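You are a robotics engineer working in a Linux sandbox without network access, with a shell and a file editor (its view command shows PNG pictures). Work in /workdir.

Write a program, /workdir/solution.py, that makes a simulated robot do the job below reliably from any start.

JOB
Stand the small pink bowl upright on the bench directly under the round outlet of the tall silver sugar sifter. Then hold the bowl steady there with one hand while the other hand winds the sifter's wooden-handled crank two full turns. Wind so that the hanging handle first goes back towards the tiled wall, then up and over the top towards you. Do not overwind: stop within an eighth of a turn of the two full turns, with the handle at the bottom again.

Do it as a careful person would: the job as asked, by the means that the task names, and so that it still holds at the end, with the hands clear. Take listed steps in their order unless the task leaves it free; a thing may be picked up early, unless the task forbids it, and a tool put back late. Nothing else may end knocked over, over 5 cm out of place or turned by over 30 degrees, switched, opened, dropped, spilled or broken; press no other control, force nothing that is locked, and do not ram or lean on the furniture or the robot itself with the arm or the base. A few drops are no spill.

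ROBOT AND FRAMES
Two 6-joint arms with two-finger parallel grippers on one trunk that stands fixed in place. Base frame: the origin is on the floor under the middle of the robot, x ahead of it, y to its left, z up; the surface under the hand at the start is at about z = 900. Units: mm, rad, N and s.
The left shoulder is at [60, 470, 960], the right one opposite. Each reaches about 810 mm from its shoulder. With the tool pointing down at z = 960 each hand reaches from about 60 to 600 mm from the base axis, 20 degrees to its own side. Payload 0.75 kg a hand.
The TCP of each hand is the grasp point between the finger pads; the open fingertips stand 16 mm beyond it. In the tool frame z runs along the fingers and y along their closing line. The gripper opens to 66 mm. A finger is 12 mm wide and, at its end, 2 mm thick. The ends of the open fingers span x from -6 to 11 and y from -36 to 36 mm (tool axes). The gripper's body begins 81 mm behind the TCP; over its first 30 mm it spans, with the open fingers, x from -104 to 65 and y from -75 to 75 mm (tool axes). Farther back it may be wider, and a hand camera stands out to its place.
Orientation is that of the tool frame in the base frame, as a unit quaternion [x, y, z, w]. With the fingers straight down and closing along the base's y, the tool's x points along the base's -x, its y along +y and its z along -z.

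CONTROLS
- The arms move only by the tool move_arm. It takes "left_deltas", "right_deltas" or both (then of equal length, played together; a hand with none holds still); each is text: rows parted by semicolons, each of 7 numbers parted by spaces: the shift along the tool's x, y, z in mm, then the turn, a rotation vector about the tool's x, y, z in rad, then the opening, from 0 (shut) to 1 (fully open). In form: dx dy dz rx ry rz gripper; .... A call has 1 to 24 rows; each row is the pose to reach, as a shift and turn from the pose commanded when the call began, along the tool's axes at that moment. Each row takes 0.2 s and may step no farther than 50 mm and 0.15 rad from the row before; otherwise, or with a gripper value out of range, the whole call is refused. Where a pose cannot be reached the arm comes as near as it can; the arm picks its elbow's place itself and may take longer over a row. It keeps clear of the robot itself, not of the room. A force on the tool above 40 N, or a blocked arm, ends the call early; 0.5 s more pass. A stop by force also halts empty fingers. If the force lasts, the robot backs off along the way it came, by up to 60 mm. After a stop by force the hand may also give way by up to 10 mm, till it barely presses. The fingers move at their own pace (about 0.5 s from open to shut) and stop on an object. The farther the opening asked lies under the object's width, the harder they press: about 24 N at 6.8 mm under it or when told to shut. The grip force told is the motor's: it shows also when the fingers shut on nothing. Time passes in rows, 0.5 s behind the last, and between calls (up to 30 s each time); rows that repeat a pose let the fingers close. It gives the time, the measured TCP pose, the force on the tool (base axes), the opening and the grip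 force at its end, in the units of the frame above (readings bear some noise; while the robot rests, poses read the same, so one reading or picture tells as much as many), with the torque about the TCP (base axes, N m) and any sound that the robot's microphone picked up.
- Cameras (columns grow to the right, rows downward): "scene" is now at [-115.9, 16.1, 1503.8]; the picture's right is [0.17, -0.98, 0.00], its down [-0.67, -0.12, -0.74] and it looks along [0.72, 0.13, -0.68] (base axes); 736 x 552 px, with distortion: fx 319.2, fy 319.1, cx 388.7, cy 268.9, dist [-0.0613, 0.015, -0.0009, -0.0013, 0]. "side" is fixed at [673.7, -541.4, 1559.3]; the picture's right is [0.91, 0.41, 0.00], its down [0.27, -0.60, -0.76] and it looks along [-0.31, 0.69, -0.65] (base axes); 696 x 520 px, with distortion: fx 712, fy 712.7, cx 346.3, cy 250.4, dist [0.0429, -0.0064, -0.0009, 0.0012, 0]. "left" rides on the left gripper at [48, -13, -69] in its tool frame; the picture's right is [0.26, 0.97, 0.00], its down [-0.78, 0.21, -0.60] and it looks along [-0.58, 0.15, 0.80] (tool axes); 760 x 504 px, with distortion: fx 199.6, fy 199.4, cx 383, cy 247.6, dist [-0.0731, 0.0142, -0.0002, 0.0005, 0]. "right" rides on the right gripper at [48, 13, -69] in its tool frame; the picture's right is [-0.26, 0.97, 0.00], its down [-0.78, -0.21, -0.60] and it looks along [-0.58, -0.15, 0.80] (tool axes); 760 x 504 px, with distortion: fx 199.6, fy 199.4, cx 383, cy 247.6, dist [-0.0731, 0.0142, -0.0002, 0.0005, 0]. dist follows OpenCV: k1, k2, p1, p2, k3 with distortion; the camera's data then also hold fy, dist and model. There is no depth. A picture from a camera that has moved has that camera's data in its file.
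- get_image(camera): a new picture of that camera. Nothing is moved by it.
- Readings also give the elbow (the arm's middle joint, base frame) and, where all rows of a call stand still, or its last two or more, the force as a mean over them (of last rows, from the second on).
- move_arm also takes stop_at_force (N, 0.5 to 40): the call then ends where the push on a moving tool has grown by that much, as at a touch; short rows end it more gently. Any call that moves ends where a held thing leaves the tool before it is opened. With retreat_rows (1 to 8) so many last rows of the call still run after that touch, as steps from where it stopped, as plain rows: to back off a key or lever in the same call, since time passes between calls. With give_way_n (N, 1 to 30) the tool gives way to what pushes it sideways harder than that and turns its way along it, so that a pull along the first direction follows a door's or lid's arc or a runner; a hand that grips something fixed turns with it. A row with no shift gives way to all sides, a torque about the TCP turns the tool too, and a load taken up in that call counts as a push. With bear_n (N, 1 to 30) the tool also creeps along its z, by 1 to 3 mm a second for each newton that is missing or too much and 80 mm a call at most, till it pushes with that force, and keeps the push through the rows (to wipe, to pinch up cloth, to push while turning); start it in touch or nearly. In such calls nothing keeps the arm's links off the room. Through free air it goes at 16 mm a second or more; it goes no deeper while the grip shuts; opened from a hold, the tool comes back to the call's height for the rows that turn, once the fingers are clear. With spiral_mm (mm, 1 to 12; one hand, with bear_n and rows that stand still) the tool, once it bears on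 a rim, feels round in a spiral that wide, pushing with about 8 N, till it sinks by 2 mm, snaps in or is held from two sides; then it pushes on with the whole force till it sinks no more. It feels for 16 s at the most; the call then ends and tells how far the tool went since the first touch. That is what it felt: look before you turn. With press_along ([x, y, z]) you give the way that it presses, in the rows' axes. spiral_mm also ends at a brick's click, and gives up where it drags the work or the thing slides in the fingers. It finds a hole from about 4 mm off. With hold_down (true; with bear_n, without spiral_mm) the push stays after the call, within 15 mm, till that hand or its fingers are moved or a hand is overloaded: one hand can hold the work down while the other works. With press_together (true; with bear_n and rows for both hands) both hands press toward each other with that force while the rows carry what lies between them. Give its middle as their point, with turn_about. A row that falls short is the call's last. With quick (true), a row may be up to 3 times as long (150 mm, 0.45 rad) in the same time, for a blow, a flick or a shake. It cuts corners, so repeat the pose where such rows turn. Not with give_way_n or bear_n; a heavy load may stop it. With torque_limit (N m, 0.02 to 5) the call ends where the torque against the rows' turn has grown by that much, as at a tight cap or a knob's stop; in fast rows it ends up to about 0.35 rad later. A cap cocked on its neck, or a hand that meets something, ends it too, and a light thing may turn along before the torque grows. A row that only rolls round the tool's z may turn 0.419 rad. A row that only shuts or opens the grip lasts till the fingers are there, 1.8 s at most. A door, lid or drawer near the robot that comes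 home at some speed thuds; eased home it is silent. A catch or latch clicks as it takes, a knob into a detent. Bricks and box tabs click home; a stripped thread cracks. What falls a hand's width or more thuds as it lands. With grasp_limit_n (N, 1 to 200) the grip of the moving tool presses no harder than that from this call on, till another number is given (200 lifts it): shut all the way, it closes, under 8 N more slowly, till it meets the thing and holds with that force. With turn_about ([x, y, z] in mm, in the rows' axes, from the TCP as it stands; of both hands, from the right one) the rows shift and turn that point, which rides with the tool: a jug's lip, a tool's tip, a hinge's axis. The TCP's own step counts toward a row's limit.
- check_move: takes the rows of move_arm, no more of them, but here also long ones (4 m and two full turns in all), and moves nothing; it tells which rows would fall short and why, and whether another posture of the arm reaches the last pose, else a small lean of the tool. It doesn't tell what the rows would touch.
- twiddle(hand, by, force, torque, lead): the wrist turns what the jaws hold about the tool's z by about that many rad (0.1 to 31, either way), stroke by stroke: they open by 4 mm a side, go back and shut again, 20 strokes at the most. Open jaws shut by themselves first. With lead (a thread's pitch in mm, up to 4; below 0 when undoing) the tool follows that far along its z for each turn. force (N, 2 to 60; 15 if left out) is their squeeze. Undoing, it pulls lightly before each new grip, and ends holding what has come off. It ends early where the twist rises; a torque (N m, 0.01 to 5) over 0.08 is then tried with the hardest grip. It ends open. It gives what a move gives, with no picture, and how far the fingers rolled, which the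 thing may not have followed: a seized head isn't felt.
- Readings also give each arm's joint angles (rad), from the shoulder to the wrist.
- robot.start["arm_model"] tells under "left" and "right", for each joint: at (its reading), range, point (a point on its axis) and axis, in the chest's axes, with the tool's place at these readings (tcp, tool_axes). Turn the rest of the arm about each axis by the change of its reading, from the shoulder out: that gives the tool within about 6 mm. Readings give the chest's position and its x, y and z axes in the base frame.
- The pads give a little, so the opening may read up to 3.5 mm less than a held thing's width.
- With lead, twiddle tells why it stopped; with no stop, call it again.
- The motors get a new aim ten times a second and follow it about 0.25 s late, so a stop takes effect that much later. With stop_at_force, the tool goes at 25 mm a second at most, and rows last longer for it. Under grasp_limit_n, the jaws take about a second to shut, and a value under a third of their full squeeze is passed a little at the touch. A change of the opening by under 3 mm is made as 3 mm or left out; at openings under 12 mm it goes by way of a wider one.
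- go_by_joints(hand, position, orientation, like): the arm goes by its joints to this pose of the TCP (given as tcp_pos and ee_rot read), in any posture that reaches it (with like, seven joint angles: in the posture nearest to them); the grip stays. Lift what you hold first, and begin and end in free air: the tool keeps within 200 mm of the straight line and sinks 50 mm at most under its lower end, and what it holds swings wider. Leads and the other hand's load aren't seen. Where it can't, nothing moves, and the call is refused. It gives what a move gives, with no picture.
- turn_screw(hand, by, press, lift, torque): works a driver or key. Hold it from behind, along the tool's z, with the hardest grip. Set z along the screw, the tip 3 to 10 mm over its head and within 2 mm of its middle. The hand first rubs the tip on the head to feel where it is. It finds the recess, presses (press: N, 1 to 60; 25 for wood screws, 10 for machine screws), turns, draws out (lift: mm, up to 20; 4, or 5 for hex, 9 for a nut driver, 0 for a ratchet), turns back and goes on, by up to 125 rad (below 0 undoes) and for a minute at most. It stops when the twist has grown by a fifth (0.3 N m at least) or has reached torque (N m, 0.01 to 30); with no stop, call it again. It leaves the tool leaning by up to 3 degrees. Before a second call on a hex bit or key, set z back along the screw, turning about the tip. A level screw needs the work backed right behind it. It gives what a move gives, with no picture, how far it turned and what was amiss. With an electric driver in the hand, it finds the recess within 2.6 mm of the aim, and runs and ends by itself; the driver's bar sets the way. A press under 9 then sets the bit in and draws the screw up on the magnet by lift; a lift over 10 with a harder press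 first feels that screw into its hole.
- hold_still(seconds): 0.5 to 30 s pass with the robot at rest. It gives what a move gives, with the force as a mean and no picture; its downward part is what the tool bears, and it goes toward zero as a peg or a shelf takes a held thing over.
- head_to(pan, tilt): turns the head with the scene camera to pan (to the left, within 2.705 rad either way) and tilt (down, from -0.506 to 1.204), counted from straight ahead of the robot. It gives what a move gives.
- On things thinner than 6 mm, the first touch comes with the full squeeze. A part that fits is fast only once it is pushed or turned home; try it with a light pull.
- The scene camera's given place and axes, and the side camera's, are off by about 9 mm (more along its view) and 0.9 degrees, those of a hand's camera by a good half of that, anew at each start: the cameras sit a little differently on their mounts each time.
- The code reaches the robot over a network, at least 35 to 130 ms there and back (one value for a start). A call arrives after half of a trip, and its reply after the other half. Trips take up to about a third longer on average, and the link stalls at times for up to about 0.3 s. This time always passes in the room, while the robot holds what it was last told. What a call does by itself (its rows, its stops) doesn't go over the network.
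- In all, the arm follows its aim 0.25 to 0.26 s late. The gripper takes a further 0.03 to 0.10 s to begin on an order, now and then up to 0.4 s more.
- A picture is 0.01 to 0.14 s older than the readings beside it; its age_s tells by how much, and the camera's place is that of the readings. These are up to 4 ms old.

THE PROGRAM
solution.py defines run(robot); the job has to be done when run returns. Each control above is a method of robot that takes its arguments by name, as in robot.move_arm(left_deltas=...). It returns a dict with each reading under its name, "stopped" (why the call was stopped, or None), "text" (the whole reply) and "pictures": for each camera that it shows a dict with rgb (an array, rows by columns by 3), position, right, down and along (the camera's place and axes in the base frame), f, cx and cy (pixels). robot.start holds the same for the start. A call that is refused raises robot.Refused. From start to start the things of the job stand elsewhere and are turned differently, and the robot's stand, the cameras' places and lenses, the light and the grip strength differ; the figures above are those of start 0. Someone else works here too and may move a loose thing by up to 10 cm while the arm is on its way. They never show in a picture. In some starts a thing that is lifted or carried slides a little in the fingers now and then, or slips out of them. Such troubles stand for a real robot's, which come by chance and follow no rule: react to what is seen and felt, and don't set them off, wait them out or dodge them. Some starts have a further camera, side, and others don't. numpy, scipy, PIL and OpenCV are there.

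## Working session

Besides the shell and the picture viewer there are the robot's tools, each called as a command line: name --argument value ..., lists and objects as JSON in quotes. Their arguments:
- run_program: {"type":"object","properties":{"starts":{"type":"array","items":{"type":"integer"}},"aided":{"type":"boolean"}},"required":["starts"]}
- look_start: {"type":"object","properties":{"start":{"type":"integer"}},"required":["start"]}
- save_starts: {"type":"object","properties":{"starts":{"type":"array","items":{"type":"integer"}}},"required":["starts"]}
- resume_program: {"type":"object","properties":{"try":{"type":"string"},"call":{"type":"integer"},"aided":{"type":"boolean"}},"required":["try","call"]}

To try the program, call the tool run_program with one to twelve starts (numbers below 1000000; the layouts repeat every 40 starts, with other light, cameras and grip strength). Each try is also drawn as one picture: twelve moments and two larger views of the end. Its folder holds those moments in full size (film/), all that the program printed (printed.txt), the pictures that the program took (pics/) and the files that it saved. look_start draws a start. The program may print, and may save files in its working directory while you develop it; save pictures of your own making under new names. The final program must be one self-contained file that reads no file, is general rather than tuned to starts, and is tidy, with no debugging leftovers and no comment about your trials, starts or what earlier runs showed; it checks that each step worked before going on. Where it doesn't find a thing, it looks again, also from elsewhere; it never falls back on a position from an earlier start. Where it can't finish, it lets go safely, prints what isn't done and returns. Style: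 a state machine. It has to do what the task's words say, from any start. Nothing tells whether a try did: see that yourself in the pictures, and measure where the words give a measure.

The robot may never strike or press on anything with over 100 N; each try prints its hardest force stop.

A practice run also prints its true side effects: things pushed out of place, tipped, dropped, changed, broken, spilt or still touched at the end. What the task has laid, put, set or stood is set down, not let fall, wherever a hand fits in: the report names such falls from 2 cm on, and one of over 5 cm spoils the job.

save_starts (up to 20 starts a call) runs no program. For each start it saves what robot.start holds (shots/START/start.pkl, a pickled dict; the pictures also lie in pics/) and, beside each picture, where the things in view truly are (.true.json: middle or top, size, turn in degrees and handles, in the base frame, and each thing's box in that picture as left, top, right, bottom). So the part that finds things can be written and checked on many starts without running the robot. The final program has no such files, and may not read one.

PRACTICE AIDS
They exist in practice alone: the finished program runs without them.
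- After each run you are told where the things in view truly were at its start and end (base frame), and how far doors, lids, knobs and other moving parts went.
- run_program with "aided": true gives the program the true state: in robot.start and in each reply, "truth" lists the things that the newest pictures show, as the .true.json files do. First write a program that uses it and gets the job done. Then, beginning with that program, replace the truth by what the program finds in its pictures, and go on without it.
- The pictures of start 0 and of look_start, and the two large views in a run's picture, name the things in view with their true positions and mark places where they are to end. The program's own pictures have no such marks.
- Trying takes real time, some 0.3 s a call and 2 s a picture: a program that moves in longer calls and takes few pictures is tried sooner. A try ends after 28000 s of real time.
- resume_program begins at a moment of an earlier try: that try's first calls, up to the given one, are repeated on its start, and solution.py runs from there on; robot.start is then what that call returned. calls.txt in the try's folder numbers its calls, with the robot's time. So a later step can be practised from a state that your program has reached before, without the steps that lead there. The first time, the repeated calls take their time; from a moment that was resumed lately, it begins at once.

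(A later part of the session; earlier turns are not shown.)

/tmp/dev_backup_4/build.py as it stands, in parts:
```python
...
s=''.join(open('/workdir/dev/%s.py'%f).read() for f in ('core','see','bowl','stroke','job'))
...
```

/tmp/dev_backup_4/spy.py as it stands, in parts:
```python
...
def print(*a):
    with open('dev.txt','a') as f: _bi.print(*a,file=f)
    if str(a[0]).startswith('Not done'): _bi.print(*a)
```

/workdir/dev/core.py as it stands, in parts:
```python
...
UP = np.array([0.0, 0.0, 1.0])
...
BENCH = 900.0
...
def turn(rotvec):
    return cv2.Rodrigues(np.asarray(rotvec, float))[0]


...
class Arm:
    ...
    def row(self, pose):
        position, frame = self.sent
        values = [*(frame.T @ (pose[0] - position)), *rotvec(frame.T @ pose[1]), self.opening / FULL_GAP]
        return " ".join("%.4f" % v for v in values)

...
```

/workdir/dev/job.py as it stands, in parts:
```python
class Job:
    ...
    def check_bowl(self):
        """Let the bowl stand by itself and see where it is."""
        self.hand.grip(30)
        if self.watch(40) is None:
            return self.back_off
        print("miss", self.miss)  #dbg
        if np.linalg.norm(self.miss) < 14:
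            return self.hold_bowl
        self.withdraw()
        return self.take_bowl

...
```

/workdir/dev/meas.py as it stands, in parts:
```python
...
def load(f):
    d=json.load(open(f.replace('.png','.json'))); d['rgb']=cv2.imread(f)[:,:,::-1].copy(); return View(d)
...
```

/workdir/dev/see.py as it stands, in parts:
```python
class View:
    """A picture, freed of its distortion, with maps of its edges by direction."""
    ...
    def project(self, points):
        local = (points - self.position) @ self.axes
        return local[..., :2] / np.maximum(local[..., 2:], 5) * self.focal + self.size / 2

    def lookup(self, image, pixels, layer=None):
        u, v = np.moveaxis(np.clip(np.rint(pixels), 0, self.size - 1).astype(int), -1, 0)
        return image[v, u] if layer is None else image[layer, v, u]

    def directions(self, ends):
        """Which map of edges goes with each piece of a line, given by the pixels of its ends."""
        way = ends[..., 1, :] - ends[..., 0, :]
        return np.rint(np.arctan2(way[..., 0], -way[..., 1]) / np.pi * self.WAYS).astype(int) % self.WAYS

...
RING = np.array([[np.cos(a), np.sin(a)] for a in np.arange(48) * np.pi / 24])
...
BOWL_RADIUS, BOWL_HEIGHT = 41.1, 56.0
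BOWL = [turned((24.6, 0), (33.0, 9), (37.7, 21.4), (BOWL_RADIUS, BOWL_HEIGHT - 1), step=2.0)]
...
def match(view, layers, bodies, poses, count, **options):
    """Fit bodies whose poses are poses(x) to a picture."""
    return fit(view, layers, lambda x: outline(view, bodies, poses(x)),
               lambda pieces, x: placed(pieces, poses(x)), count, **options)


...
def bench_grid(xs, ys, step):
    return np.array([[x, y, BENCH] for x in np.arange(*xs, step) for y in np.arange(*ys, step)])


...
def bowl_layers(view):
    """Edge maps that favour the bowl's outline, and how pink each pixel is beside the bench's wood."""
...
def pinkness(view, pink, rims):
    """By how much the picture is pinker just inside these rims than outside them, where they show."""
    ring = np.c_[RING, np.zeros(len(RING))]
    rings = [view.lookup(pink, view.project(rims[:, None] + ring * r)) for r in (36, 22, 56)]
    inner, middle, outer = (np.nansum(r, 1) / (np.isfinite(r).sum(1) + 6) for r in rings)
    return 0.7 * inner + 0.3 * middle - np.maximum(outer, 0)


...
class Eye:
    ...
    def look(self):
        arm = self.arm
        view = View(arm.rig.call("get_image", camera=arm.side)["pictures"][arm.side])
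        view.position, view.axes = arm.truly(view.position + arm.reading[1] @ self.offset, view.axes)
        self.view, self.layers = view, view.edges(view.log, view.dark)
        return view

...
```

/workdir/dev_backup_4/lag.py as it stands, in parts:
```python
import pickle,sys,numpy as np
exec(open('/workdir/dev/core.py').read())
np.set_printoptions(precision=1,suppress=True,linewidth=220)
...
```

```bash
cd /workdir && cat > dev/misses2.py <<'E'
import sys,glob,pickle,re,numpy as np
np.set_printoptions(precision=0,suppress=True,linewidth=200)
F=[];P=[];Q=[];Q2=[];F2=[];DZ=[]
for run in sys.argv[1:]:
  for d in sorted(glob.glob('/workdir/runs/%s*'%run)):
    try: log=pickle.load(open(d+'/log.pkl','rb')); st=pickle.load(open(d+'/states.pkl','rb')); lines=open(d+'/dev.txt').readlines()
    except Exception: continue
    T={};R={}
    for i,(n,k,r) in enumerate(log):
        T.update({t['name']:t for t in r.get('truth',[]) or []})
        if 'small bowl' in T and 'sugar sifter stand' in T: R[i]=((np.array(T['sugar sifter stand']['top'])-T['small bowl']['centre'])[:2],T['small bowl'].get('tilt',0))
    if not R: continue
    out=[];state=None
    for l in lines:
        if l.startswith('=='): state=l.split()[1]
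        m=re.match(r'\s+(\d+) bowl .*clear ([\d.]+).*gap ([\d.]+)',l)
        if m: c=int(m.group(1)); cl=float(m.group(2)); g=float(m.group(3))
        if l.startswith('miss'):
            v=np.array(l[l.index('[')+1:l.index(']')].split(),float)[:2]
            e=v-R[c][0]; b=st[(c,'bowlview')]; rim=b['found']+[0,0,28]; cam=b['position']
            if (c,'sifterview') not in st: continue
            sv=st[(c,'sifterview')]; 
            # the bench's height as the sifter shows it
            sz=(cam+b['axes']@sv['axes'].T@(sv['found']-sv['position']))[2]
            if np.linalg.norm(v)<30:
                new2=cam+(rim-cam)*(sz+56-cam[2])/(rim[2]-cam[2]); e2=e-(new2-rim)[:2]
                if state=='check_bowl': z=rim[2]; F.append(e); F2.append(e2); DZ.append(rim[2]-56-sz); out.append('C %s %s dz %.1f'%(e,e2,DZ[-1]))
                else:
                    new=cam+(rim-cam)*(z-cam[2])/(rim[2]-cam[2]); e1=e-(new-rim)[:2]; P.append(e); Q.append(e1); Q2.append(e2)
                    out.append('H %s -> %s %s dz %.1f t%.0f'%(e,e1,e2,rim[2]-z,R[c][1]))
    print(d.split('/')[-1],' | '.join(out))
for n,A in(('free',F),('free bench',F2),('pinched',P),('ray',Q),('ray bench',Q2)):
    A=np.array(A); np.set_printoptions(precision=1); print(n,len(A),A.mean(0),A.std(0),np.sort(np.linalg.norm(A,axis=1))[-5:])
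print(np.mean(DZ),np.std(DZ))
E
python dev/misses2.py 03 | tail -70
```

```text
030_start12 C [-0. -1.] [-0. -1.] dz -0.1 | H [-2.  2.] -> [-2.  4.] [-2.  4.] dz 2.8 t9 | H [ 1. -2.] -> [ 1. -1.] [ 1. -1.] dz 1.6 t5 | H [ 0. -1.] -> [ 0. -1.] [-0. -1.] dz -0.1 t0
030_start20 C [-2. -1.] [-2. -1.] dz -0.6 | H [-2. -1.] -> [-2. -0.] [-1. -1.] dz 0.1 t0
030_start23 C [-2. -0.] [-2. -1.] dz -0.5 | H [-1.  1.] -> [-1.  4.] [-1.  3.] dz 3.1 t3
030_start3 C [-1. -1.] [-1. -1.] dz 0.0 | H [-4.  4.] -> [-3.  3.] [-3.  3.] dz -1.4 t5
030_start33 C [ 0. -0.] [ 0. -1.] dz -0.0 | H [-1.  2.] -> [-1.  4.] [-1.  4.] dz 1.8 t2 | H [-2.  2.] -> [-2.  3.] [-2.  3.] dz 0.9 t5
031_start40 C [-2.  1.] [-2.  1.] dz -0.2 | H [-3.  4.] -> [-3.  3.] [-3.  4.] dz -0.8 t0
031_start42 C [ 0. -2.] [ 0. -2.] dz -0.1 | C [ 1. -1.] [ 1. -1.] dz -0.1 | C [ 1. -2.] [ 1. -1.] dz 1.2 | H [ 0. -3.] -> [ 0. -2.] [ 0. -2.] dz 0.5 t0
031_start48 C [1. 0.] [ 1. -0.] dz -1.2 | C [-0. -1.] [-0. -1.] dz 0.1 | H [-2. -0.] -> [-2.  0.] [-2. -0.] dz 0.5 t0 | H [-1. -1.] -> [-1. -0.] [-1. -1.] dz 0.2 t0
031_start49 C [ 0. -1.] [ 0. -2.] dz -0.6 | H [ 0. -3.] -> [-0. -3.] [-0. -3.] dz 0.2 t0
031_start50 C [-1. -1.] [-1. -1.] dz 0.1 | H [1. 0.] -> [ 1. -1.] [ 1. -1.] dz -0.8 t0
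031_start51 C [-2.  0.] [-2. -0.] dz -0.3 | H [ 0. -4.] -> [ 0. -3.] [ 0. -3.] dz 0.8 t4
031_start56 C [-1. -3.] [-1. -3.] dz -0.8 | H [-2. -0.] -> [-3.  1.] [-2.  1.] dz 1.6 t6
031_start57 C [-1.  5.] [-1.  2.] dz -3.2 | H [4. 1.] -> [4. 2.] [ 4. -0.] dz 0.3 t0
031_start67 C [-1.  1.] [-1.  1.] dz -0.2 | H [-0.  0.] -> [-0.  0.] [-0.  0.] dz 0.3 t1
031_start72 C [-0.  0.] [-0. -0.] dz -0.5 | H [-5.  5.] -> [-5.  2.] [-5.  2.] dz -3.4 t1 | H [-1. -0.] -> [-1. -1.] [-1. -1.] dz -0.8 t0
032_start20 
033_start23 C [-1.  0.] [-1. -1.] dz -1.1 | H [-1.  2.] -> [-1.  4.] [-1.  3.] dz 2.7 t2
033_start3 C [-1.  1.] [-1.  1.] dz -0.1 | H [-4.  4.] -> [-3.  2.] [-3.  2.] dz -1.9 t1
033_start31 C [-1.  0.] [-0.  0.] dz -1.1 | H [-9.  6.] -> [-8.  5.] [-7.  5.] dz -1.6 t2
033_start33 C [-0. -1.] [-0. -1.] dz 0.3 | H [-2.  0.] -> [-2. -0.] [-2. -0.] dz -0.4 t0
033_start60 C [-2. -1.] [-2. -0.] dz 0.4 | H [-2. -0.] -> [-1. -1.] [-1. -1.] dz -0.6 t0
033_start71 C [-1.  0.] [-1.  1.] dz 0.5 | H [-2. -1.] -> [-2. -1.] [-2. -1.] dz 0.1 t4 | C [-1.  2.] [-1.  2.] dz 0.5 | H [2. 1.] -> [1. 1.] [1. 1.] dz 0.8 t3
034_start111 C [0. 1.] [1. 1.] dz -0.4 | H [-0.  1.] -> [-0.  1.] [-1.  1.] dz 0.6 t3 | H [-1.  0.] -> [-1.  0.] [-2.  0.] dz 0.6 t3
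034_start151 C [-0. -0.] [-0. -0.] dz 0.3 | H [ 1. -0.] -> [0. 0.] [0. 0.] dz 1.4 t1
034_start31 C [-0. -0.] [ 1. -1.] dz -2.0 | H [-7.  2.] -> [-6.  2.] [-5.  1.] dz -1.1 t0 | H [-6.  3.] -> [-6.  2.] [-5.  2.] dz -0.7 t0
034_start71 C [-1.  2.] [-0.  2.] dz -0.6 | H [-2.  2.] -> [-2.  2.] [-2.  2.] dz 1.4 t3 | H [0. 0.] -> [-0.  1.] [-1.  1.] dz 1.2 t4
035_start191 C [-0.  1.] [-0.  1.] dz 0.5 | H [0. 2.] -> [0. 2.] [-0.  2.] dz 0.2 t1
035_start231 C [ 0. -1.] [-0. -1.] dz 0.4 | H [-5.  3.] -> [-4.  2.] [-4.  2.] dz -1.6 t2 | H [1. 1.] -> [1. 1.] [0. 2.] dz 0.9 t2
035_start31 C [0. 2.] [0. 2.] dz 0.2 | H [-7.  4.] -> [-5.  3.] [-5.  3.] dz -2.5 t0 | H [-6.  2.] -> [-5.  2.] [-5.  2.] dz -2.6 t0
035_start71 C [-0.  0.] [-1.  1.] dz 1.4 | H [-4.  1.] -> [-3.  1.] [-4.  1.] dz -1.9 t1
036_start41 C [-2.  0.] [-2.  0.] dz -0.0 | H [-2.  2.] -> [-2.  3.] [-2.  3.] dz 1.3 t0
036_start44 C [-1.  0.] [-1. -0.] dz -0.4 | H [-2.  1.] -> [-2.  2.] [-2.  1.] dz 1.0 t0 | H [-2. -1.] -> [-2. -1.] [-2. -1.] dz -0.4 t1
036_start45 C [-0. -1.] [-0. -2.] dz -0.6 | H [-0.  0.] -> [-0.  2.] [-0.  2.] dz 2.0 t3 | H [-1.  0.] -> [-1.  0.] [-1.  1.] dz 0.2 t2
036_start46 C [-1. -3.] [-1. -2.] dz 0.3 | H [ 0. -1.] -> [ 0. -2.] [ 0. -1.] dz -0.3 t0
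036_start53 C [-0. -2.] [-0. -2.] dz -0.1 | H [-1. -2.] -> [-1. -1.] [-1. -2.] dz 0.6 t0 | H [-1.  0.] -> [-1. -0.] [-1. -0.] dz -0.1 t0
036_start54 C [-1. -0.] [-1. -0.] dz -0.0 | H [-0.  2.] -> [-0.  2.] [-0.  2.] dz 0.7 t0 | H [-2.  3.] -> [-3.  2.] [-3.  2.] dz -1.5 t0
036_start58 C [-0.  0.] [-0.  0.] dz -0.3 | H [-1. -1.] -> [-1. -0.] [-1. -0.] dz 1.1 t1
036_start61 C [-1. -2.] [-1. -2.] dz -0.1 | H [-2.  2.] -> [-2.  1.] [-2.  1.] dz -1.3 t2
036_start66 C [-1. -2.] [-1. -1.] dz 0.6 | H [-2.  0.] -> [-1. -0.] [-1. -0.] dz -0.6 t0
036_start74 C [-1.  0.] [-1. -1.] dz -1.7 | H [-3.  4.] -> [-3.  4.] [-3.  2.] dz 0.1 t3 | H [-4.  6.] -> [-4.  5.] [-4.  4.] dz -0.1 t3
036_start76 C [-2. -0.] [-1. -1.] dz -0.6 | H [-2.  0.] -> [-2. -0.] [-2. -1.] dz -0.6 t0 | H [-2.  1.] -> [-2.  1.] [-2.  1.] dz 0.1 t2
036_start79 C [-2. -1.] [-2. -1.] dz -0.2 | H [-2. -1.] -> [-2. -1.] [-2. -1.] dz 0.1 t1
038_start84 C [ 0. -2.] [ 0. -2.] dz 0.6 | H [-2.  0.] -> [-2. -1.] [-2. -0.] dz -1.3 t0 | H [-3.  2.] -> [-2.  1.] [-3.  1.] dz -1.6 t0
038_start88 C [-3.  3.] [-3.  1.] dz -2.7 | H [-3.  4.] -> [-4.  4.] [-3.  2.] dz 0.9 t0
039_start1003 C [-1. -1.] [-1. -1.] dz -0.3 | H [-7.  7.] -> [-6.  4.] [-6.  4.] dz -3.6 t4 | H [-7.  8.] -> [-5.  4.] [-5.  4.] dz -4.7 t3
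039_start1008 C [-1.  0.] [-1. -0.] dz -0.3 | H [-0.  0.] -> [-1.  1.] [-0.  1.] dz 1.2 t4
039_start1013 C [-1.  1.] [-1.  1.] dz -0.4 | H [-1.  0.] -> [-1.  0.] [-1. -1.] dz -0.6 t0
039_start1020 C [-1. -1.] [-1. -1.] dz 0.1 | H [-1. -1.] -> [-1. -0.] [-1. -0.] dz 0.3 t2
039_start1023 C [-0. -0.] [-0. -1.] dz -0.0 | H [-1. -1.] -> [-1. -0.] [-1. -1.] dz 0.7 t1
039_start1026 C [-1. -0.] [-1. -1.] dz -0.4 | H [-0. -0.] -> [-0. -1.] [-0. -1.] dz -1.0 t0
039_start1027 C [-2. -0.] [-1. -1.] dz -0.9 | H [-2. -1.] -> [-2. -1.] [-1. -2.] dz -0.6 t1
039_start1032 C [-4.  2.] [-3.  1.] dz -1.9 | H [-1. -2.] -> [-2.  0.] [-2. -1.] dz 2.9 t2 | H [-2. -0.] -> [-2.  0.] [-2. -1.] dz 0.9 t0
039_start1033 C [-0. -0.] [-0. -1.] dz -0.2 | H [-6.  5.] -> [-5.  3.] [-5.  2.] dz -3.1 t3
039_start1043 C [-1. -2.] [-1. -3.] dz -1.0 | H [-1.  1.] -> [-1.  2.] [-1.  0.] dz 0.3 t0 | H [-2.  0.] -> [-2.  1.] [-2. -0.] dz 0.8 t0
039_start1060 C [-1. -3.] [-1. -3.] dz 0.0 | H [-0. -2.] -> [-0.  0.] [-0.  1.] dz 2.2 t1
039_start1063 C [-1.  0.] [-1.  0.] dz -0.2 | H [-1. -1.] -> [-1. -1.] [-1. -1.] dz 0.5 t1
free 59 [-0.8 -0.2] [0.9 1.4] [2.8 3.1 4.3 4.5 4.6]
free bench 59 [-0.7 -0.4] [0.9 1.2] [2.8 3.  3.  3.6 3.6]
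pinched 76 [-1.9  1. ] [2.2 2.2] [ 7.7  7.9 10.1 10.1 10.3]
ray 76 [-1.8  1. ] [1.9 1.9] [6.3 6.6 6.7 7.5 9.1]
ray bench 76 [-1.8  0.8] [1.8 1.8] [5.4 5.9 6.7 7.5 8.5]
-0.3153315842111597 0.7971821305870603
```

```bash
cd /workdir && python - <<'E'
import cv2,numpy as np
ims=[cv2.imread('runs/039_start1003/ov_%03d.jpg'%c)[120:480,250:650] for c in (44,46,48)]
cv2.imwrite('/tmp/a.png',cv2.resize(np.hstack(ims),None,fx=1.5,fy=1.5,interpolation=cv2.INTER_CUBIC))
E
```

```text
(no output)
```

View /tmp/a.png

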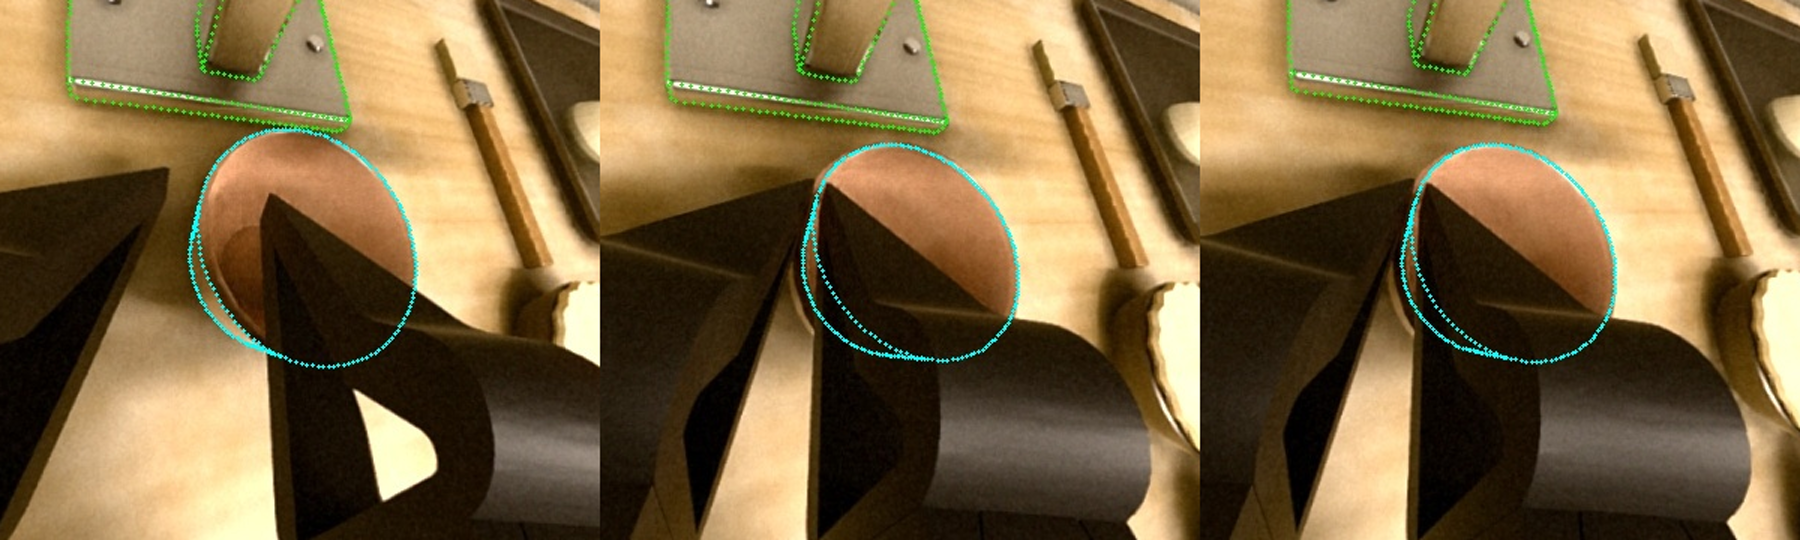

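```bash
cd /workdir && ls runs/039_start1003/pics | head -8; cat dev/build.py; nproc; cat > dev/misses3.py <<'E'
import sys,glob,pickle,re,json,numpy as np
from PIL import Image
from multiprocessing import Pool
exec(open('/workdir/dev/core.py').read()+open('/workdir/dev/see.py').read())
cv2.setNumThreads(1)
np.set_printoptions(precision=0,suppress=True,linewidth=200)
def search2(view, spots, zs, ts):
    layers, pink = bowl_layers(view)
    rims = spots + BOWL_HEIGHT * UP
    scores = pinkness(view, pink, rims)
    order = np.argsort(-scores)[:400]
    ring = np.c_[RING, np.zeros(len(RING))] * BOWL_RADIUS
    ends = view.project(rims[order, None, None] + np.stack([ring, np.roll(ring, 1, 0)], 1))
    maps = np.stack([cv2.GaussianBlur(m, (0, 0), 2.0) for m in layers])
    scores = scores[order] + 2 * view.lookup(maps, ends.mean(2), view.directions(ends)).mean(1)
    rim = rims[order[scores.argmax()]]
    def poses(x):
        leaning = turn(np.radians(ts) * np.r_[x[3:], 0])
        return [(leaning, rim - leaning[:, 2] * BOWL_HEIGHT + x[:3]*[5,5,zs])]
    x, clearness, _ = match(view, layers, [BOWL], poses, 5, tries=3000)
    axes, foot = poses(x)[0]
    return foot+axes[:,2]*56, clearness
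def one(d):
    try: log=pickle.load(open(d+'/log.pkl','rb')); st=pickle.load(open(d+'/states.pkl','rb')); lines=open(d+'/dev.txt').readlines()
    except Exception: return []
    T={};R={}
    for i,(n,k,r) in enumerate(log):
        T.update({t['name']:t for t in r.get('truth',[]) or []})
        if 'small bowl' in T and 'sugar sifter stand' in T: R[i]=((np.array(T['sugar sifter stand']['top'])-T['small bowl']['centre'])[:2],T['small bowl'].get('tilt',0))
    if not R: return []
    out=[];state=None
    for l in lines:
        if l.startswith('=='): state=l.split()[1]
        m=re.match(r'\s+(\d+) bowl .*clear ([\d.]+).*gap ([\d.]+)',l)
        if m: c=int(m.group(1))
        if l.startswith('miss') and state=='hold_bowl' and (c,'sifterview') in st:
            v=np.array(l[l.index('[')+1:l.index(']')].split(),float)[:2]
            e=v-R[c][0]; b=st[(c,'bowlview')]; rim=b['found']+[0,0,28]; cam=b['position']; sv=st[(c,'sifterview')]
            sz=(cam+b['axes']@sv['axes'].T@(sv['found']-sv['position']))[2]
            side=log[c][1]['camera']; n=sum(1 for x in log[:c+1] if x[0]=='get_image')
            f=glob.glob(d+'/pics/%03d_%s.*g'%(n,side))
            if not f: continue
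            pic=dict(log[c][2]['cams'][side]); pic['rgb']=np.array(Image.open(f[0]).convert('RGB'))
            view=View(pic); view.position,view.axes=cam,b['axes']; row=[e]
            for z,zs,ts in ((None,5,3),(sz+0.5,1,3),(sz+0.5,0.3,3),(sz+0.5,0.3,1.5),(sz+0.5,0.3,0.3)):
                prior=b['prior'].copy()
                if z: prior[2]=z
                r,cl=search2(view,bench_grid((-30,30),(-30,30),1.0)+prior-BENCH*UP,zs,ts); row.append(e-(r-rim)[:2])
            out.append(row); print(d.split('/')[-1],c,*row,flush=True)
    return out
with Pool(4) as p: A=np.array([r for o in p.map(one,sorted(glob.glob('/workdir/runs/03*')),1) for r in o])
np.set_printoptions(precision=1)
for k in range(A.shape[1]): print(k,A[:,k].mean(0),A[:,k].std(0),np.sort(np.linalg.norm(A[:,k],axis=1))[-6:])
E
timeout 550 python dev/misses3.py | tail -90
```

```text
000_left.json
000_left.png
000_right.json
000_right.png
000_scene.json
000_scene.png
000_side.json
000_side.png
import sys,re
mode=sys.argv[1]
s=''.join(open('/workdir/dev/%s.py'%f).read() for f in ('core','see','bowl','stroke','job'))
if mode=='final':
    s=''.join(l for l in s.splitlines(True) if not l.rstrip().endswith('#dbg'))
else:
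    s+=open('/workdir/dev/spy.py').read()
    if mode=='resume':
        run,call,name=sys.argv[2:5]
        s+='''
def run(robot):
    spy,job=resume(robot,%r,%s,%r)
    job.survey=getattr(job,%r)
    job.run(); spy.save()
'''%(run,call,name,sys.argv[5] if len(sys.argv)>5 and not sys.argv[5].endswith('.py') else name)
    for f in sys.argv[2:]:
        if f.endswith('.py'): s+=open(f).read()
compile(s,'solution.py','exec')
open('/workdir/solution.py','w').write(s)
2
036_start44 76 [-2. -1.] [ 24. -21.] [ 25. -21.] [ 25. -20.] [ 25. -22.] [ 25. -21.]
036_start58 74 [-1. -1.] [10. 39.] [14. 36.] [15. 36.] [15. 32.] [15. 32.]
0 [-1.6 -0.8] [0.3 0. ] [1.5 2.1]
1 [17.4  8.7] [ 7.  29.9] [32.3 40. ]
2 [19.3  7.5] [ 5.4 29. ] [32.7 39. ]
3 [19.9  8.1] [ 4.6 27.8] [31.5 39. ]
4 [19.8  5.2] [ 4.8 27. ] [32.8 35.5]
5 [19.9  5.7] [ 4.7 26.4] [32.2 35.5]
```

```bash
cd /workdir && ls runs/039_start1003/pics | grep png | head -60 | tr '\n' ' '; head -50 runs/039_start1003/calls.txt | cut -c1-150; cat runs/039_start1003/pics/000_left.json
```

```text
000_left.png 000_right.png 000_scene.png 000_side.png 018_scene.png 022_scene.png 024_left.png 027_left.png 029_left.png 033_left.png 038_left.png 040_left.png 046_left.png 053_left.png 056_left.png 058_left.png 075_right.png 076_right.png 079_right.png 086_right.png 091_right.png 097_right.png 102_right.png 109_right.png 112_right.png 118_right.png 141_right.png 159_right.png 176_right.png 191_right.png 198_right.png 205_right.png 207_right.png 213_right.png 219_right.png 227_right.png 234_right.png 237_right.png 242_right.png 245_right.png 254_right.png 260_right.png 267_right.png 275_right.png 278_right.png 285_right.png 291_right.png 296_right.png 301_right.png 320_right.png 335_right.png 350_right.png 365_right.png 371_right.png 378_right.png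 380_right.png 386_right.png 391_right.png 400_right.png 406_right.png 1 2.2 s go_by_joints
2 3.4 s go_by_joints
3 4.6 s go_by_joints
4 5.9 s go_by_joints
5 7.1 s go_by_joints
6 8.3 s go_by_joints
7 9.6 s go_by_joints
8 10.9 s go_by_joints
9 12.2 s go_by_joints
10 13.4 s go_by_joints
11 14.8 s go_by_joints
12 16.1 s go_by_joints
13 17.3 s go_by_joints
14 18.6 s head_to
15 18.7 s get_image
16 22.6 s go_by_joints
17 23.7 s head_to
18 23.8 s get_image
19 26.6 s move_arm
20 26.7 s get_image
21 31.4 s move_arm
22 31.6 s get_image
23 34.6 s move_arm
24 34.7 s get_image
25 38.2 s move_arm
26 39.1 s move_arm
27 39.2 s get_image
28 42.7 s move_arm
29 44.3 s move_arm
30 45.1 s move_arm
31 45.2 s get_image
32 48.8 s move_arm
33 49.0 s get_image
34 51.8 s move_arm
35 52.7 s move_arm
36 53.5 s move_arm
37 54.3 s move_arm
38 54.5 s get_image
39 57.4 s move_arm
40 58.2 s move_arm
41 59.1 s move_arm
42 59.9 s move_arm
43 61.3 s move_arm
44 61.4 s get_image
45 66.6 s move_arm
46 66.8 s get_image
47 70.2 s move_arm
48 70.3 s get_image
49 73.5 s move_arm
50 74.6 s go_by_joints
{"position": [223.1, 91.2, 1212.6], "right": [-0.2554, 0.9668, 0.013], "down": [0.7805, 0.1982, 0.5929], "along": [0.5706, 0.1616, -0.8052], "f": 199.6, "cx": 383.0, "cy": 247.6, "fy": 199.4, "dist": [-0.0731, 0.0142, -0.0002, 0.0005, 0], "model": "radial", "age_s": 0.025}
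```

```bash
cd /workdir && python - <<'E'
s=open('dev/misses3.py').read()
s=s.replace("f=glob.glob(d+'/pics/%03d_%s.*g'%(n,side))","f=[p for p in sorted(glob.glob(d+'/pics/*.png')) if '/000_' not in p][n-1:n]").replace('Pool(4)','Pool(2)')
open('dev/misses3.py','w').write(s)
E
timeout 570 python dev/misses3.py | tail -90
```

```text
033_start3 43 [-4.  4.] [-4.  4.] [-1.  1.] [-0.  0.] [ 0. -0.] [0. 0.]
033_start23 60 [-1.  2.] [-1.  2.] [-2.  0.] [-2.  0.] [-1. -0.] [-0.  1.]
033_start33 74 [-2.  0.] [-2.  0.] [-2.  0.] [-3.  1.] [-1. -0.] [-1.  0.]
033_start31 223 [-9.  6.] [-9.  6.] [-3.  2.] [-5.  4.] [-2.  3.] [-2.  2.]
033_start71 82 [-2. -1.] [-2. -1.] [-4.  0.] [-2. -1.] [-2.  0.] [-1.  1.]
033_start60 66 [-2. -0.] [-2. -0.] [-1. -0.] [-1. -0.] [-1. -0.] [-0.  1.]
033_start71 114 [2. 1.] [2. 1.] [2. 1.] [2. 1.] [1. 2.] [0. 2.]
034_start111 69 [-0.  1.] [-0.  1.] [-0.  2.] [-0.  2.] [-0.  2.] [-1.  2.]
034_start151 74 [ 1. -0.] [ 1. -0.] [ 0. -1.] [-2.  2.] [ 0. -1.] [-0. -0.]
034_start111 72 [-1.  0.] [-1.  0.] [-1.  1.] [-1.  1.] [-1.  1.] [-2.  1.]
034_start31 66 [-7.  2.] [-7.  2.] [-0. -0.] [0. 0.] [1. 0.] [0. 0.]
034_start71 64 [-2.  2.] [-2.  2.] [-2.  2.] [-1.  2.] [-1.  2.] [-2.  3.]
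034_start31 69 [-6.  3.] [-6.  3.] [-1. -0.] [-1. -0.] [-1.  0.] [-1.  0.]
034_start71 67 [0. 0.] [0. 0.] [0. 0.] [-0.  2.] [-1.  2.] [-2.  2.]
035_start191 66 [0. 2.] [0. 2.] [1. 2.] [0. 1.] [-0.  1.] [-1.  1.]
035_start231 66 [-5.  3.] [-5.  3.] [ 0. -0.] [ 0. -0.] [ 0. -1.] [ 0. -0.]
035_start31 47 [-7.  4.] [-7.  4.] [-0.  1.] [-0.  1.] [-0.  1.] [-0.  1.]
035_start231 69 [1. 1.] [1. 1.] [-4.  4.] [-3.  4.] [-3.  4.] [-1.  1.]
035_start31 49 [-6.  2.] [-6.  2.] [-1. -0.] [-3.  3.] [-0. -0.] [-1.  0.]
035_start71 67 [-4.  1.] [-4.  1.] [-4.  1.] [-4.  2.] [-4.  1.] [-2.  1.]
036_start41 67 [-2.  2.] [-2.  2.] [-2.  2.] [-1.  1.] [-1.  1.] [-1.  0.]
036_start44 74 [-2.  1.] [-2.  1.] [-1.  1.] [-1.  0.] [-2.  1.] [-1.  0.]
036_start45 58 [-0.  0.] [-0.  0.] [-0.  1.] [-1.  1.] [-1.  1.] [-1.  1.]
036_start44 76 [-2. -1.] [-2. -1.] [-3. -0.] [-1. -1.] [-2. -1.] [-2. -1.]
036_start45 60 [-1.  0.] [-1.  0.] [-1.  1.] [-1.  0.] [-1.  1.] [-1. -1.]
036_start46 62 [ 0. -1.] [ 0. -1.] [ 0. -2.] [ 0. -1.] [-0. -1.] [-0. -1.]
036_start53 72 [-1. -2.] [-1. -2.] [-1. -2.] [-1. -2.] [-0. -3.] [ 0. -3.]
036_start54 61 [-0.  2.] [-0.  2.] [-2.  3.] [-2.  3.] [-1.  2.] [-2. -0.]
036_start53 74 [-1.  0.] [-1.  0.] [-1. -0.] [-1. -0.] [-1. -0.] [-1. -1.]
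036_start54 64 [-2.  3.] [-2.  3.] [-2.  3.] [-2.  2.] [-1.  1.] [-2. -1.]
036_start58 74 [-1. -1.] [-1. -1.] [-1. -1.] [-1. -1.] [-1. -0.] [-1. -0.]
036_start61 65 [-2.  2.] [-2.  2.] [-1.  0.] [ 1. -2.] [ 1. -2.] [-0. -1.]
036_start66 69 [-2.  0.] [-2.  0.] [-1.  0.] [-1. -0.] [-1.  0.] [-1.  0.]
036_start74 58 [-3.  4.] [-3.  4.] [-1.  1.] [-1.  2.] [-1.  0.] [-1.  0.]
036_start76 70 [-2.  0.] [-2.  0.] [-2. -0.] [-2. -1.] [-1. -1.] [-0. -1.]
036_start74 63 [-4.  6.] [-4.  6.] [-0. -0.] [-0. -0.] [-1.  0.] [-0.  2.]
036_start76 72 [-2.  1.] [-2.  1.] [-1.  1.] [-1.  1.] [-1.  1.] [-1.  0.]
036_start79 67 [-2. -1.] [-2. -1.] [-2. -1.] [-1. -1.] [-1. -1.] [-1.  0.]
038_start84 67 [-2.  0.] [-2.  0.] [-2. -0.] [-1. -3.] [-1. -2.] [-1. -2.]
038_start84 69 [-3.  2.] [-3.  2.] [-0. -1.] [-1.  2.] [-1. -1.] [-1. -0.]
038_start88 74 [-3.  4.] [-3.  4.] [-3.  3.] [-2.  3.] [-0.  0.] [-1.  0.]
039_start1003 46 [-7.  7.] [-7.  7.] [0. 3.] [-1.  3.] [-2.  3.] [-1.  3.]
039_start1008 87 [-0.  0.] [-0.  0.] [-1.  1.] [-1.  1.] [-2.  1.] [-1.  3.]
039_start1003 48 [-7.  8.] [-7.  8.] [-0.  4.] [-1.  4.] [-1.  4.] [-1.  3.]
039_start1013 62 [-1.  0.] [-1.  0.] [-1.  0.] [-2.  1.] [-2.  1.] [-1.  0.]
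039_start1020 67 [-1. -1.] [-1. -1.] [-1. -1.] [-1. -1.] [-1. -1.] [-1.  0.]
039_start1023 40 [-1. -1.] [-1. -1.] [-1. -1.] [-1. -1.] [-1. -1.] [-1. -0.]
039_start1026 67 [-0. -0.] [-0. -0.] [-0. -1.] [-0. -1.] [-1. -1.] [-0. -1.]
039_start1027 70 [-2. -1.] [-2. -1.] [-1. -1.] [-1. -1.] [-1. -1.] [-1. -1.]
039_start1032 65 [-1. -2.] [-1. -2.] [-1. -2.] [-2. -2.] [-2. -2.] [-1. -1.]
039_start1033 45 [-6.  5.] [-6.  5.] [-2.  3.] [-2.  3.] [-2.  3.] [-1.  2.]
039_start1032 67 [-2. -0.] [-2. -0.] [-2. -1.] [-1. -1.] [-0. -1.] [-0. -1.]
039_start1043 80 [-1.  1.] [-1.  1.] [-1.  3.] [-1.  3.] [-0.  2.] [-0.  1.]
039_start1060 43 [-0. -2.] [-0. -2.] [-1. -4.] [-1. -4.] [-1. -4.] [-0. -3.]
039_start1043 83 [-2.  0.] [-2.  0.] [-1.  0.] [-1.  0.] [-0. -0.] [-0. -0.]
039_start1063 48 [-1. -1.] [-1. -1.] [-1. -1.] [-0. -1.] [-1. -1.] [-1. -0.]
0 [-2.2  1.2] [2.3 2.2] [ 6.9  7.7  7.9 10.1 10.1 10.3]
1 [-2.2  1.2] [2.3 2.2] [ 6.9  7.7  7.9 10.1 10.1 10.3]
2 [-1.1  0.5] [1.1 1.5] [3.6 3.7 3.8 4.2 4.4 5.4]
3 [-1.1  0.5] [1.1 1.7] [3.8 4.1 4.6 4.8 5.3 6.1]
4 [-0.9  0.3] [0.9 1.5] [3.5 3.5 3.8 4.  4.  5.1]
5 [-0.7  0.3] [0.6 1.3] [2.8 2.9 3.2 3.2 3.3 3.8]
```

```bash
cd /workdir && cat > dev/drift.py <<'E'
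import sys,glob,pickle,numpy as np
np.set_printoptions(precision=1,suppress=True,linewidth=200)
for d in sys.argv[1:]:
    d='/workdir/runs/'+d
    log=pickle.load(open(d+'/log.pkl','rb')); st=pickle.load(open(d+'/states.pkl','rb'))
    a=[c for c,n in st if n=='hold_bowl'][-1]; T={}; last=None
    print(d)
    for i,(n,k,r) in enumerate(log):
        T.update({t['name']:t for t in r.get('truth',[]) or []})
        if i<a or 'left_tcp_pos' not in r: continue
        v=np.r_[np.array(T['small bowl']['centre'])-T['sugar sifter stand']['top']-[0,0,28],T['small bowl'].get('tilt',0),r['left_tcp_pos'],r['left_finger_gap']]
        if last is None or abs(v-last).max()>0.9:
            print(i,'%.0f'%r['time_s'],n,k.get('hand',''),v,r['left_force'],r['left_gripper_force']); last=v
E
python dev/drift.py 039_start1027 039_start1043 039_start1003
```

```text
/workdir/runs/039_start1027
69 86 move_arm  [  1.   -1.    0.    1.  644.8 145.1 952.7   8.9] [16.2, -10.7, 0.2] 11.8
72 90 go_by_joints right [  1.   -1.    0.    0.  644.8 145.2 952.8   8.9] [15.9, -11.4, -0.3] 12.2
74 92 go_by_joints right [  1.    0.    0.    0.  644.8 145.4 952.9   8.9] [17.6, -11.0, -0.3] 12.5
76 94 go_by_joints right [  2.    0.    0.    0.  644.8 145.5 952.9   8.9] [20.1, -14.0, 0.9] 12.1
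79 97 go_by_joints right [  2.    0.    0.    1.  644.8 145.6 953.1   8.9] [19.6, -12.7, 1.1] 12.5
91 112 go_by_joints right [  3.    0.    0.    1.  644.9 145.9 953.6   8.6] [19.1, -12.0, -1.0] 12.0
98 122 go_by_joints right [  4.    0.    0.    1.  645.2 146.2 954.5   8.4] [18.9, -12.4, -0.2] 11.7
99 122 go_by_joints right [  3.    0.    1.    2.  645.3 146.3 954.4   8.4] [17.3, -11.9, -1.3] 11.2
101 126 go_by_joints right [  4.    0.    1.    2.  645.3 146.5 954.5   8.4] [13.4, -8.9, 0.0] 11.3
118 147 move_arm  [  4.    1.    1.    2.  645.4 146.6 954.6   8.4] [13.1, -8.5, -2.6] 11.2
122 152 go_by_joints right [  4.    0.    1.    2.  645.4 146.6 954.7   8.4] [14.4, -9.1, -1.8] 10.7
137 169 go_by_joints right [  4.    0.    1.    3.  645.4 146.7 954.8   8.4] [13.9, -9.4, -1.6] 10.9
138 170 go_by_joints right [  4.    1.    1.    3.  645.5 146.8 954.9   8.4] [12.8, -7.7, -1.6] 11.0
149 184 go_by_joints right [  5.    1.    1.    3.  645.5 146.8 954.9   8.2] [13.7, -7.9, -1.5] 11.4
164 203 go_by_joints right [  6.    1.    1.    3.  645.5 146.9 955.5   7.9] [13.6, -8.3, -0.7] 11.2
165 204 go_by_joints right [  5.    1.    1.    3.  645.5 146.9 955.5   7.9] [12.4, -7.8, -1.7] 10.8
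167 208 go_by_joints right [  5.    0.    1.    4.  645.5 146.9 955.6   7.9] [11.9, -7.1, -1.2] 10.2
170 213 move_arm  [  6.    0.    1.    4.  645.5 146.9 955.9   7.9] [12.2, -8.5, -2.3] 10.3
173 217 move_arm  [  6.    1.    1.    4.  645.6 147.1 956.1   7.9] [7.2, -3.1, 2.9] 10.4
187 234 go_by_joints right [  6.    0.    1.    4.  645.7 147.2 956.2   7.7] [5.7, -4.1, 1.5] 10.1
193 241 go_by_joints right [  6.    1.    1.    4.  645.7 147.1 956.2   7.7] [6.2, -4.4, 1.9] 10.0
195 244 move_arm  [  6.    0.    1.    4.  645.7 147.2 956.2   7.7] [6.0, -3.7, 1.1] 10.1
200 250 go_by_joints right [  7.    1.    1.    4.  645.8 147.3 956.2   7.7] [5.8, -4.1, 2.4] 10.6
226 282 go_by_joints right [  7.    0.    1.    4.  645.9 147.2 955.9   7.7] [5.5, -2.7, 1.0] 10.5
243 302 move_arm  [  7.    0.    2.    4.  645.9 147.2 955.9   7.7] [4.9, -3.2, 2.4] 10.4
244 303 go_by_joints right [  7.    0.    1.    4.  645.9 147.2 955.9   7.7] [5.9, -2.2, 1.9] 9.6
245 304 go_by_joints right [  7.    0.    2.    4.  645.9 147.2 955.9   7.7] [6.4, -3.6, 2.1] 9.5
249 309 go_by_joints right [  7.    0.    1.    4.  645.8 147.1 955.9   7.7] [5.6, -4.0, 2.1] 9.8
251 311 go_by_joints right [  7.    0.    2.    4.  645.8 147.1 955.9   7.7] [5.0, -3.9, 1.9] 10.1
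252 312 go_by_joints right [  7.    0.    1.    4.  645.8 147.1 955.9   7.7] [5.9, -2.7, 2.2] 9.9
253 313 go_by_joints right [  7.    0.    2.    4.  645.8 147.1 955.9   7.7] [4.9, -3.2, 1.5] 9.3
254 314 go_by_joints right [  7.    0.    1.    4.  645.8 147.1 955.9   7.7] [5.9, -2.8, 2.9] 9.7
255 315 go_by_joints right [  7.    0.    2.    4.  645.8 147.1 955.9   7.7] [5.7, -4.3, 1.9] 9.9
257 319 go_by_joints right [  7.    0.    1.    4.  645.8 147.1 955.9   7.7] [5.8, -3.2, 0.9] 9.7
259 322 move_arm  [  7.    0.    2.    4.  645.8 147.1 955.9   7.7] [6.3, -3.3, 1.8] 9.5
271 336 go_by_joints right [  7.    0.    2.    5.  645.8 147.1 955.9   7.4] [5.5, -3.5, 1.3] 9.4
285 355 move_arm  [  9.    0.    0.    0.  645.2 148.1 954.4  30.5] [-14.7, 9.3, -3.1] 0.1
286 356 move_arm  [  9.    2.    0.    0.  605.3 164.4 983.9  30.5] [19.3, -11.9, -1.1] 0.0
287 357 go_by_joints left [  9.    2.    0.    0.  603.5 165.9 994.8  30.5] [18.2, -10.5, -1.5] 0.0
289 361 move_arm  [   9.     2.     0.     0.   535.2  197.5 1052.4   30.5] [16.2, -9.3, 1.7] 0.1
/workdir/runs/039_start1043
79 105 move_arm  [ -6.    4.    0.    0.  686.  100.1 961.5   3.6] [4.6, -2.5, 0.3] 10.9
81 108 move_arm  [ -1.    0.    0.    1.  691.1  96.3 962.2   3.6] [-27.7, 19.1, -3.6] 10.6
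82 109 move_arm  [ -1.    0.    0.    0.  691.2  97.5 961.5   3.6] [28.8, -20.8, -1.5] 10.9
85 113 go_by_joints right [ -1.    1.    0.    0.  691.1  97.6 961.5   3.6] [28.0, -21.8, -1.5] 10.3
103 136 move_arm  [ -1.    2.    0.    0.  691.3  98.6 961.6   3.6] [25.8, -18.7, -1.7] 10.2
141 182 go_by_joints right [ -1.    2.    0.    1.  691.7  99.  962.1   3.6] [24.2, -16.9, -2.1] 10.1
142 184 go_by_joints right [ -1.    2.    0.    0.  691.7  99.  962.1   3.6] [24.1, -17.6, -3.0] 10.6
167 217 go_by_joints right [ -1.    3.    0.    0.  692.1  99.4 961.9   3.6] [23.6, -16.2, -1.2] 10.5
168 218 go_by_joints right [ -1.    2.    0.    0.  692.1  99.4 961.9   3.6] [23.3, -16.5, -2.3] 10.7
169 219 go_by_joints right [ -1.    3.    0.    0.  692.1  99.4 961.9   3.6] [23.2, -16.2, -1.1] 11.1
180 234 move_arm  [ -1.    2.    0.    0.  692.1  99.4 961.9   3.6] [23.4, -15.1, -2.1] 10.1
181 235 go_by_joints right [ -1.    3.    0.    0.  692.1  99.4 961.9   3.6] [23.4, -16.9, -3.4] 11.4
208 273 go_by_joints right [  0.    3.    0.    0.  692.2  99.6 962.    3.6] [22.4, -15.1, -3.1] 10.7
210 275 move_arm  [ -1.    3.    0.    0.  692.2  99.6 962.    3.6] [22.0, -16.3, -2.5] 10.8
264 347 go_by_joints right [ -1.    3.    0.    1.  691.7 100.  962.    3.6] [-13.5, 9.9, -0.8] 10.8
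266 351 move_arm  [ -1.    3.    0.    0.  691.7 100.  961.9   3.6] [-11.2, 8.8, -3.2] 10.8
300 393 go_by_joints right [ -1.    3.    0.    1.  691.8 100.2 962.    3.6] [-10.6, 7.9, -2.4] 10.5
303 396 move_arm  [ -1.    3.    0.    0.  691.7 100.  962.    3.6] [-10.5, 9.3, -1.5] 10.5
344 450 move_arm  [  0.    3.    0.    0.  691.8 100.2 962.1   3.6] [-10.0, 7.2, -1.1] 11.2
345 451 go_by_joints right [ -1.    3.    0.    0.  691.8 100.2 962.2   3.6] [-10.1, 7.9, -2.2] 10.8
354 463 move_arm  [  0.    3.    0.    0.  691.8 100.2 962.2   3.6] [-10.3, 7.0, -2.4] 11.5
355 464 go_by_joints right [ -1.    3.    0.    0.  691.8 100.1 962.2   3.6] [-11.0, 8.2, -2.0] 10.5
368 481 go_by_joints right [  0.    3.    0.    0.  691.8 100.2 962.2   3.6] [-9.2, 7.2, -2.0] 10.5
389 509 move_arm  [ -1.    3.    0.    0.  691.9 100.2 962.2   3.6] [-9.6, 7.3, -0.5] 11.5
390 510 go_by_joints right [  0.    3.    0.    0.  691.9 100.2 962.2   3.6] [-8.8, 7.2, -1.6] 10.7
391 511 go_by_joints right [ -1.    3.    0.    0.  691.9 100.2 962.2   3.6] [-10.2, 7.6, -2.1] 11.0
393 513 go_by_joints right [  0.    3.    0.    0.  691.9 100.2 962.2   3.6] [-8.8, 7.8, -2.0] 11.2
394 514 go_by_joints right [ -1.    3.    0.    1.  691.9 100.2 962.2   3.6] [-9.5, 6.7, -2.2] 10.9
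396 518 move_arm  [ -1.    3.    0.    0.  691.9 100.2 962.2   3.6] [-9.8, 8.6, -1.9] 10.6
398 520 go_by_joints right [  0.    3.    0.    0.  691.9 100.2 962.2   3.6] [-10.3, 5.8, -2.0] 10.6
412 540 go_by_joints right [ -1.    3.    0.    0.  691.9 100.2 962.3   3.6] [-9.0, 7.7, -1.8] 10.7
415 544 go_by_joints right [  0.    3.    0.    0.  691.9 100.2 962.3   3.6] [-9.9, 6.5, -1.6] 10.6
417 548 go_by_joints right [  0.    4.    0.    0.  691.9 100.2 962.3   3.6] [-7.8, 7.3, -1.5] 10.9
418 549 go_by_joints right [  0.    3.    0.    0.  691.9 100.2 962.3   3.6] [-8.6, 6.6, -2.1] 11.3
426 559 move_arm  [  0.    3.    0.    0.  691.9 100.2 962.3  30.4] [2.9, -3.2, 0.8] 0.1
427 561 move_arm  [ -1.    7.    0.    0.  647.  117.9 976.8  30.4] [21.0, -15.0, -2.6] 0.1
428 562 go_by_joints left [ -1.    7.    0.    0.  644.3 119.9 980.6  30.4] [18.6, -10.8, -4.0] 0.0
430 566 move_arm  [  -1.     7.     0.     0.   573.6  153.6 1021.5   30.4] [16.5, -11.8, -0.8] 0.0
/workdir/runs/039_start1003
45 67 move_arm  [ -1.   -3.    1.    4.  687.7  95.9 966.3   3.4] [2.9, -1.6, 4.1] 11.3
47 70 move_arm  [ -8.    7.    1.    3.  680.9 105.1 966.7   3.4] [28.6, -20.1, -2.7] 11.1
54 79 go_by_joints right [ -8.    8.    1.    3.  681.1 105.6 967.1   3.4] [20.5, -15.8, -4.0] 11.2
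61 86 go_by_joints right [ -8.    9.    1.    2.  681.3 106.2 967.2   3.4] [20.9, -15.0, -2.7] 11.2
77 109 go_by_joints right [ -9.    9.    1.    2.  681.6 106.6 967.4   3.4] [21.0, -14.3, -4.1] 11.6
78 110 go_by_joints right [ -9.   10.    1.    2.  681.6 106.6 967.4   3.4] [20.3, -13.8, -3.1] 11.1
154 217 go_by_joints right [ -9.   11.    1.    2.  682.1 107.2 967.8   3.4] [20.2, -13.9, -4.0] 11.7
155 219 go_by_joints right [ -9.   10.    1.    2.  682.1 107.2 967.8   3.4] [19.8, -13.9, -4.2] 10.6
157 221 go_by_joints right [ -9.   11.    1.    2.  682.1 107.2 967.8   3.4] [19.3, -13.5, -3.4] 11.4
273 381 go_by_joints right [ -9.   11.    1.    3.  681.8 107.6 968.3   3.4] [17.9, -12.7, -4.5] 11.4
277 387 move_arm  [ -9.   11.    1.    2.  681.8 107.6 968.3   3.4] [18.0, -12.1, -4.4] 11.3
314 443 move_arm  [ -9.   11.    1.    3.  681.9 107.6 968.6   3.4] [18.0, -12.1, -2.9] 11.1
319 450 move_arm  [ -9.   11.    1.    2.  681.9 107.6 968.6   3.4] [16.3, -11.9, -3.5] 11.2
327 461 go_by_joints right [ -9.   11.    1.    3.  681.9 107.6 968.6   3.4] [17.4, -11.7, -3.6] 10.9
340 481 go_by_joints right [ -9.   11.    1.    2.  681.9 107.6 968.7   3.4] [16.5, -13.1, -3.9] 11.1
343 485 move_arm  [ -9.   11.    1.    3.  681.9 107.6 968.7   3.4] [17.7, -11.9, -4.4] 11.1
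365 514 move_arm  [ -9.   11.    1.    2.  681.9 107.7 968.8   3.4] [16.5, -11.2, -4.6] 10.8
369 519 go_by_joints right [ -9.   11.    1.    3.  681.9 107.6 968.8   3.4] [17.3, -12.0, -4.2] 11.2
387 546 move_arm  [ -9.   11.    1.    2.  681.9 107.7 968.9   3.4] [16.5, -11.7, -4.1] 11.1
388 547 go_by_joints right [ -9.   11.    1.    3.  681.9 107.7 968.9   3.4] [17.6, -12.3, -3.3] 11.3
400 562 move_arm  [ -9.   12.    0.    0.  681.6 107.2 968.8  30.4] [12.8, -10.5, -2.8] 0.1
401 564 move_arm  [  -9.    12.     0.     0.   635.1  125.  1004.5   30.4] [20.6, -13.9, -1.1] 0.1
402 565 go_by_joints left [  -9.    12.     0.     0.   633.1  124.4 1001.3   30.4] [9.3, -6.9, 0.1] 0.1
404 569 move_arm  [  -9.    12.     0.     0.   562.7  154.4 1041.3   30.4] [16.9, -11.5, -0.4] 0.0
```

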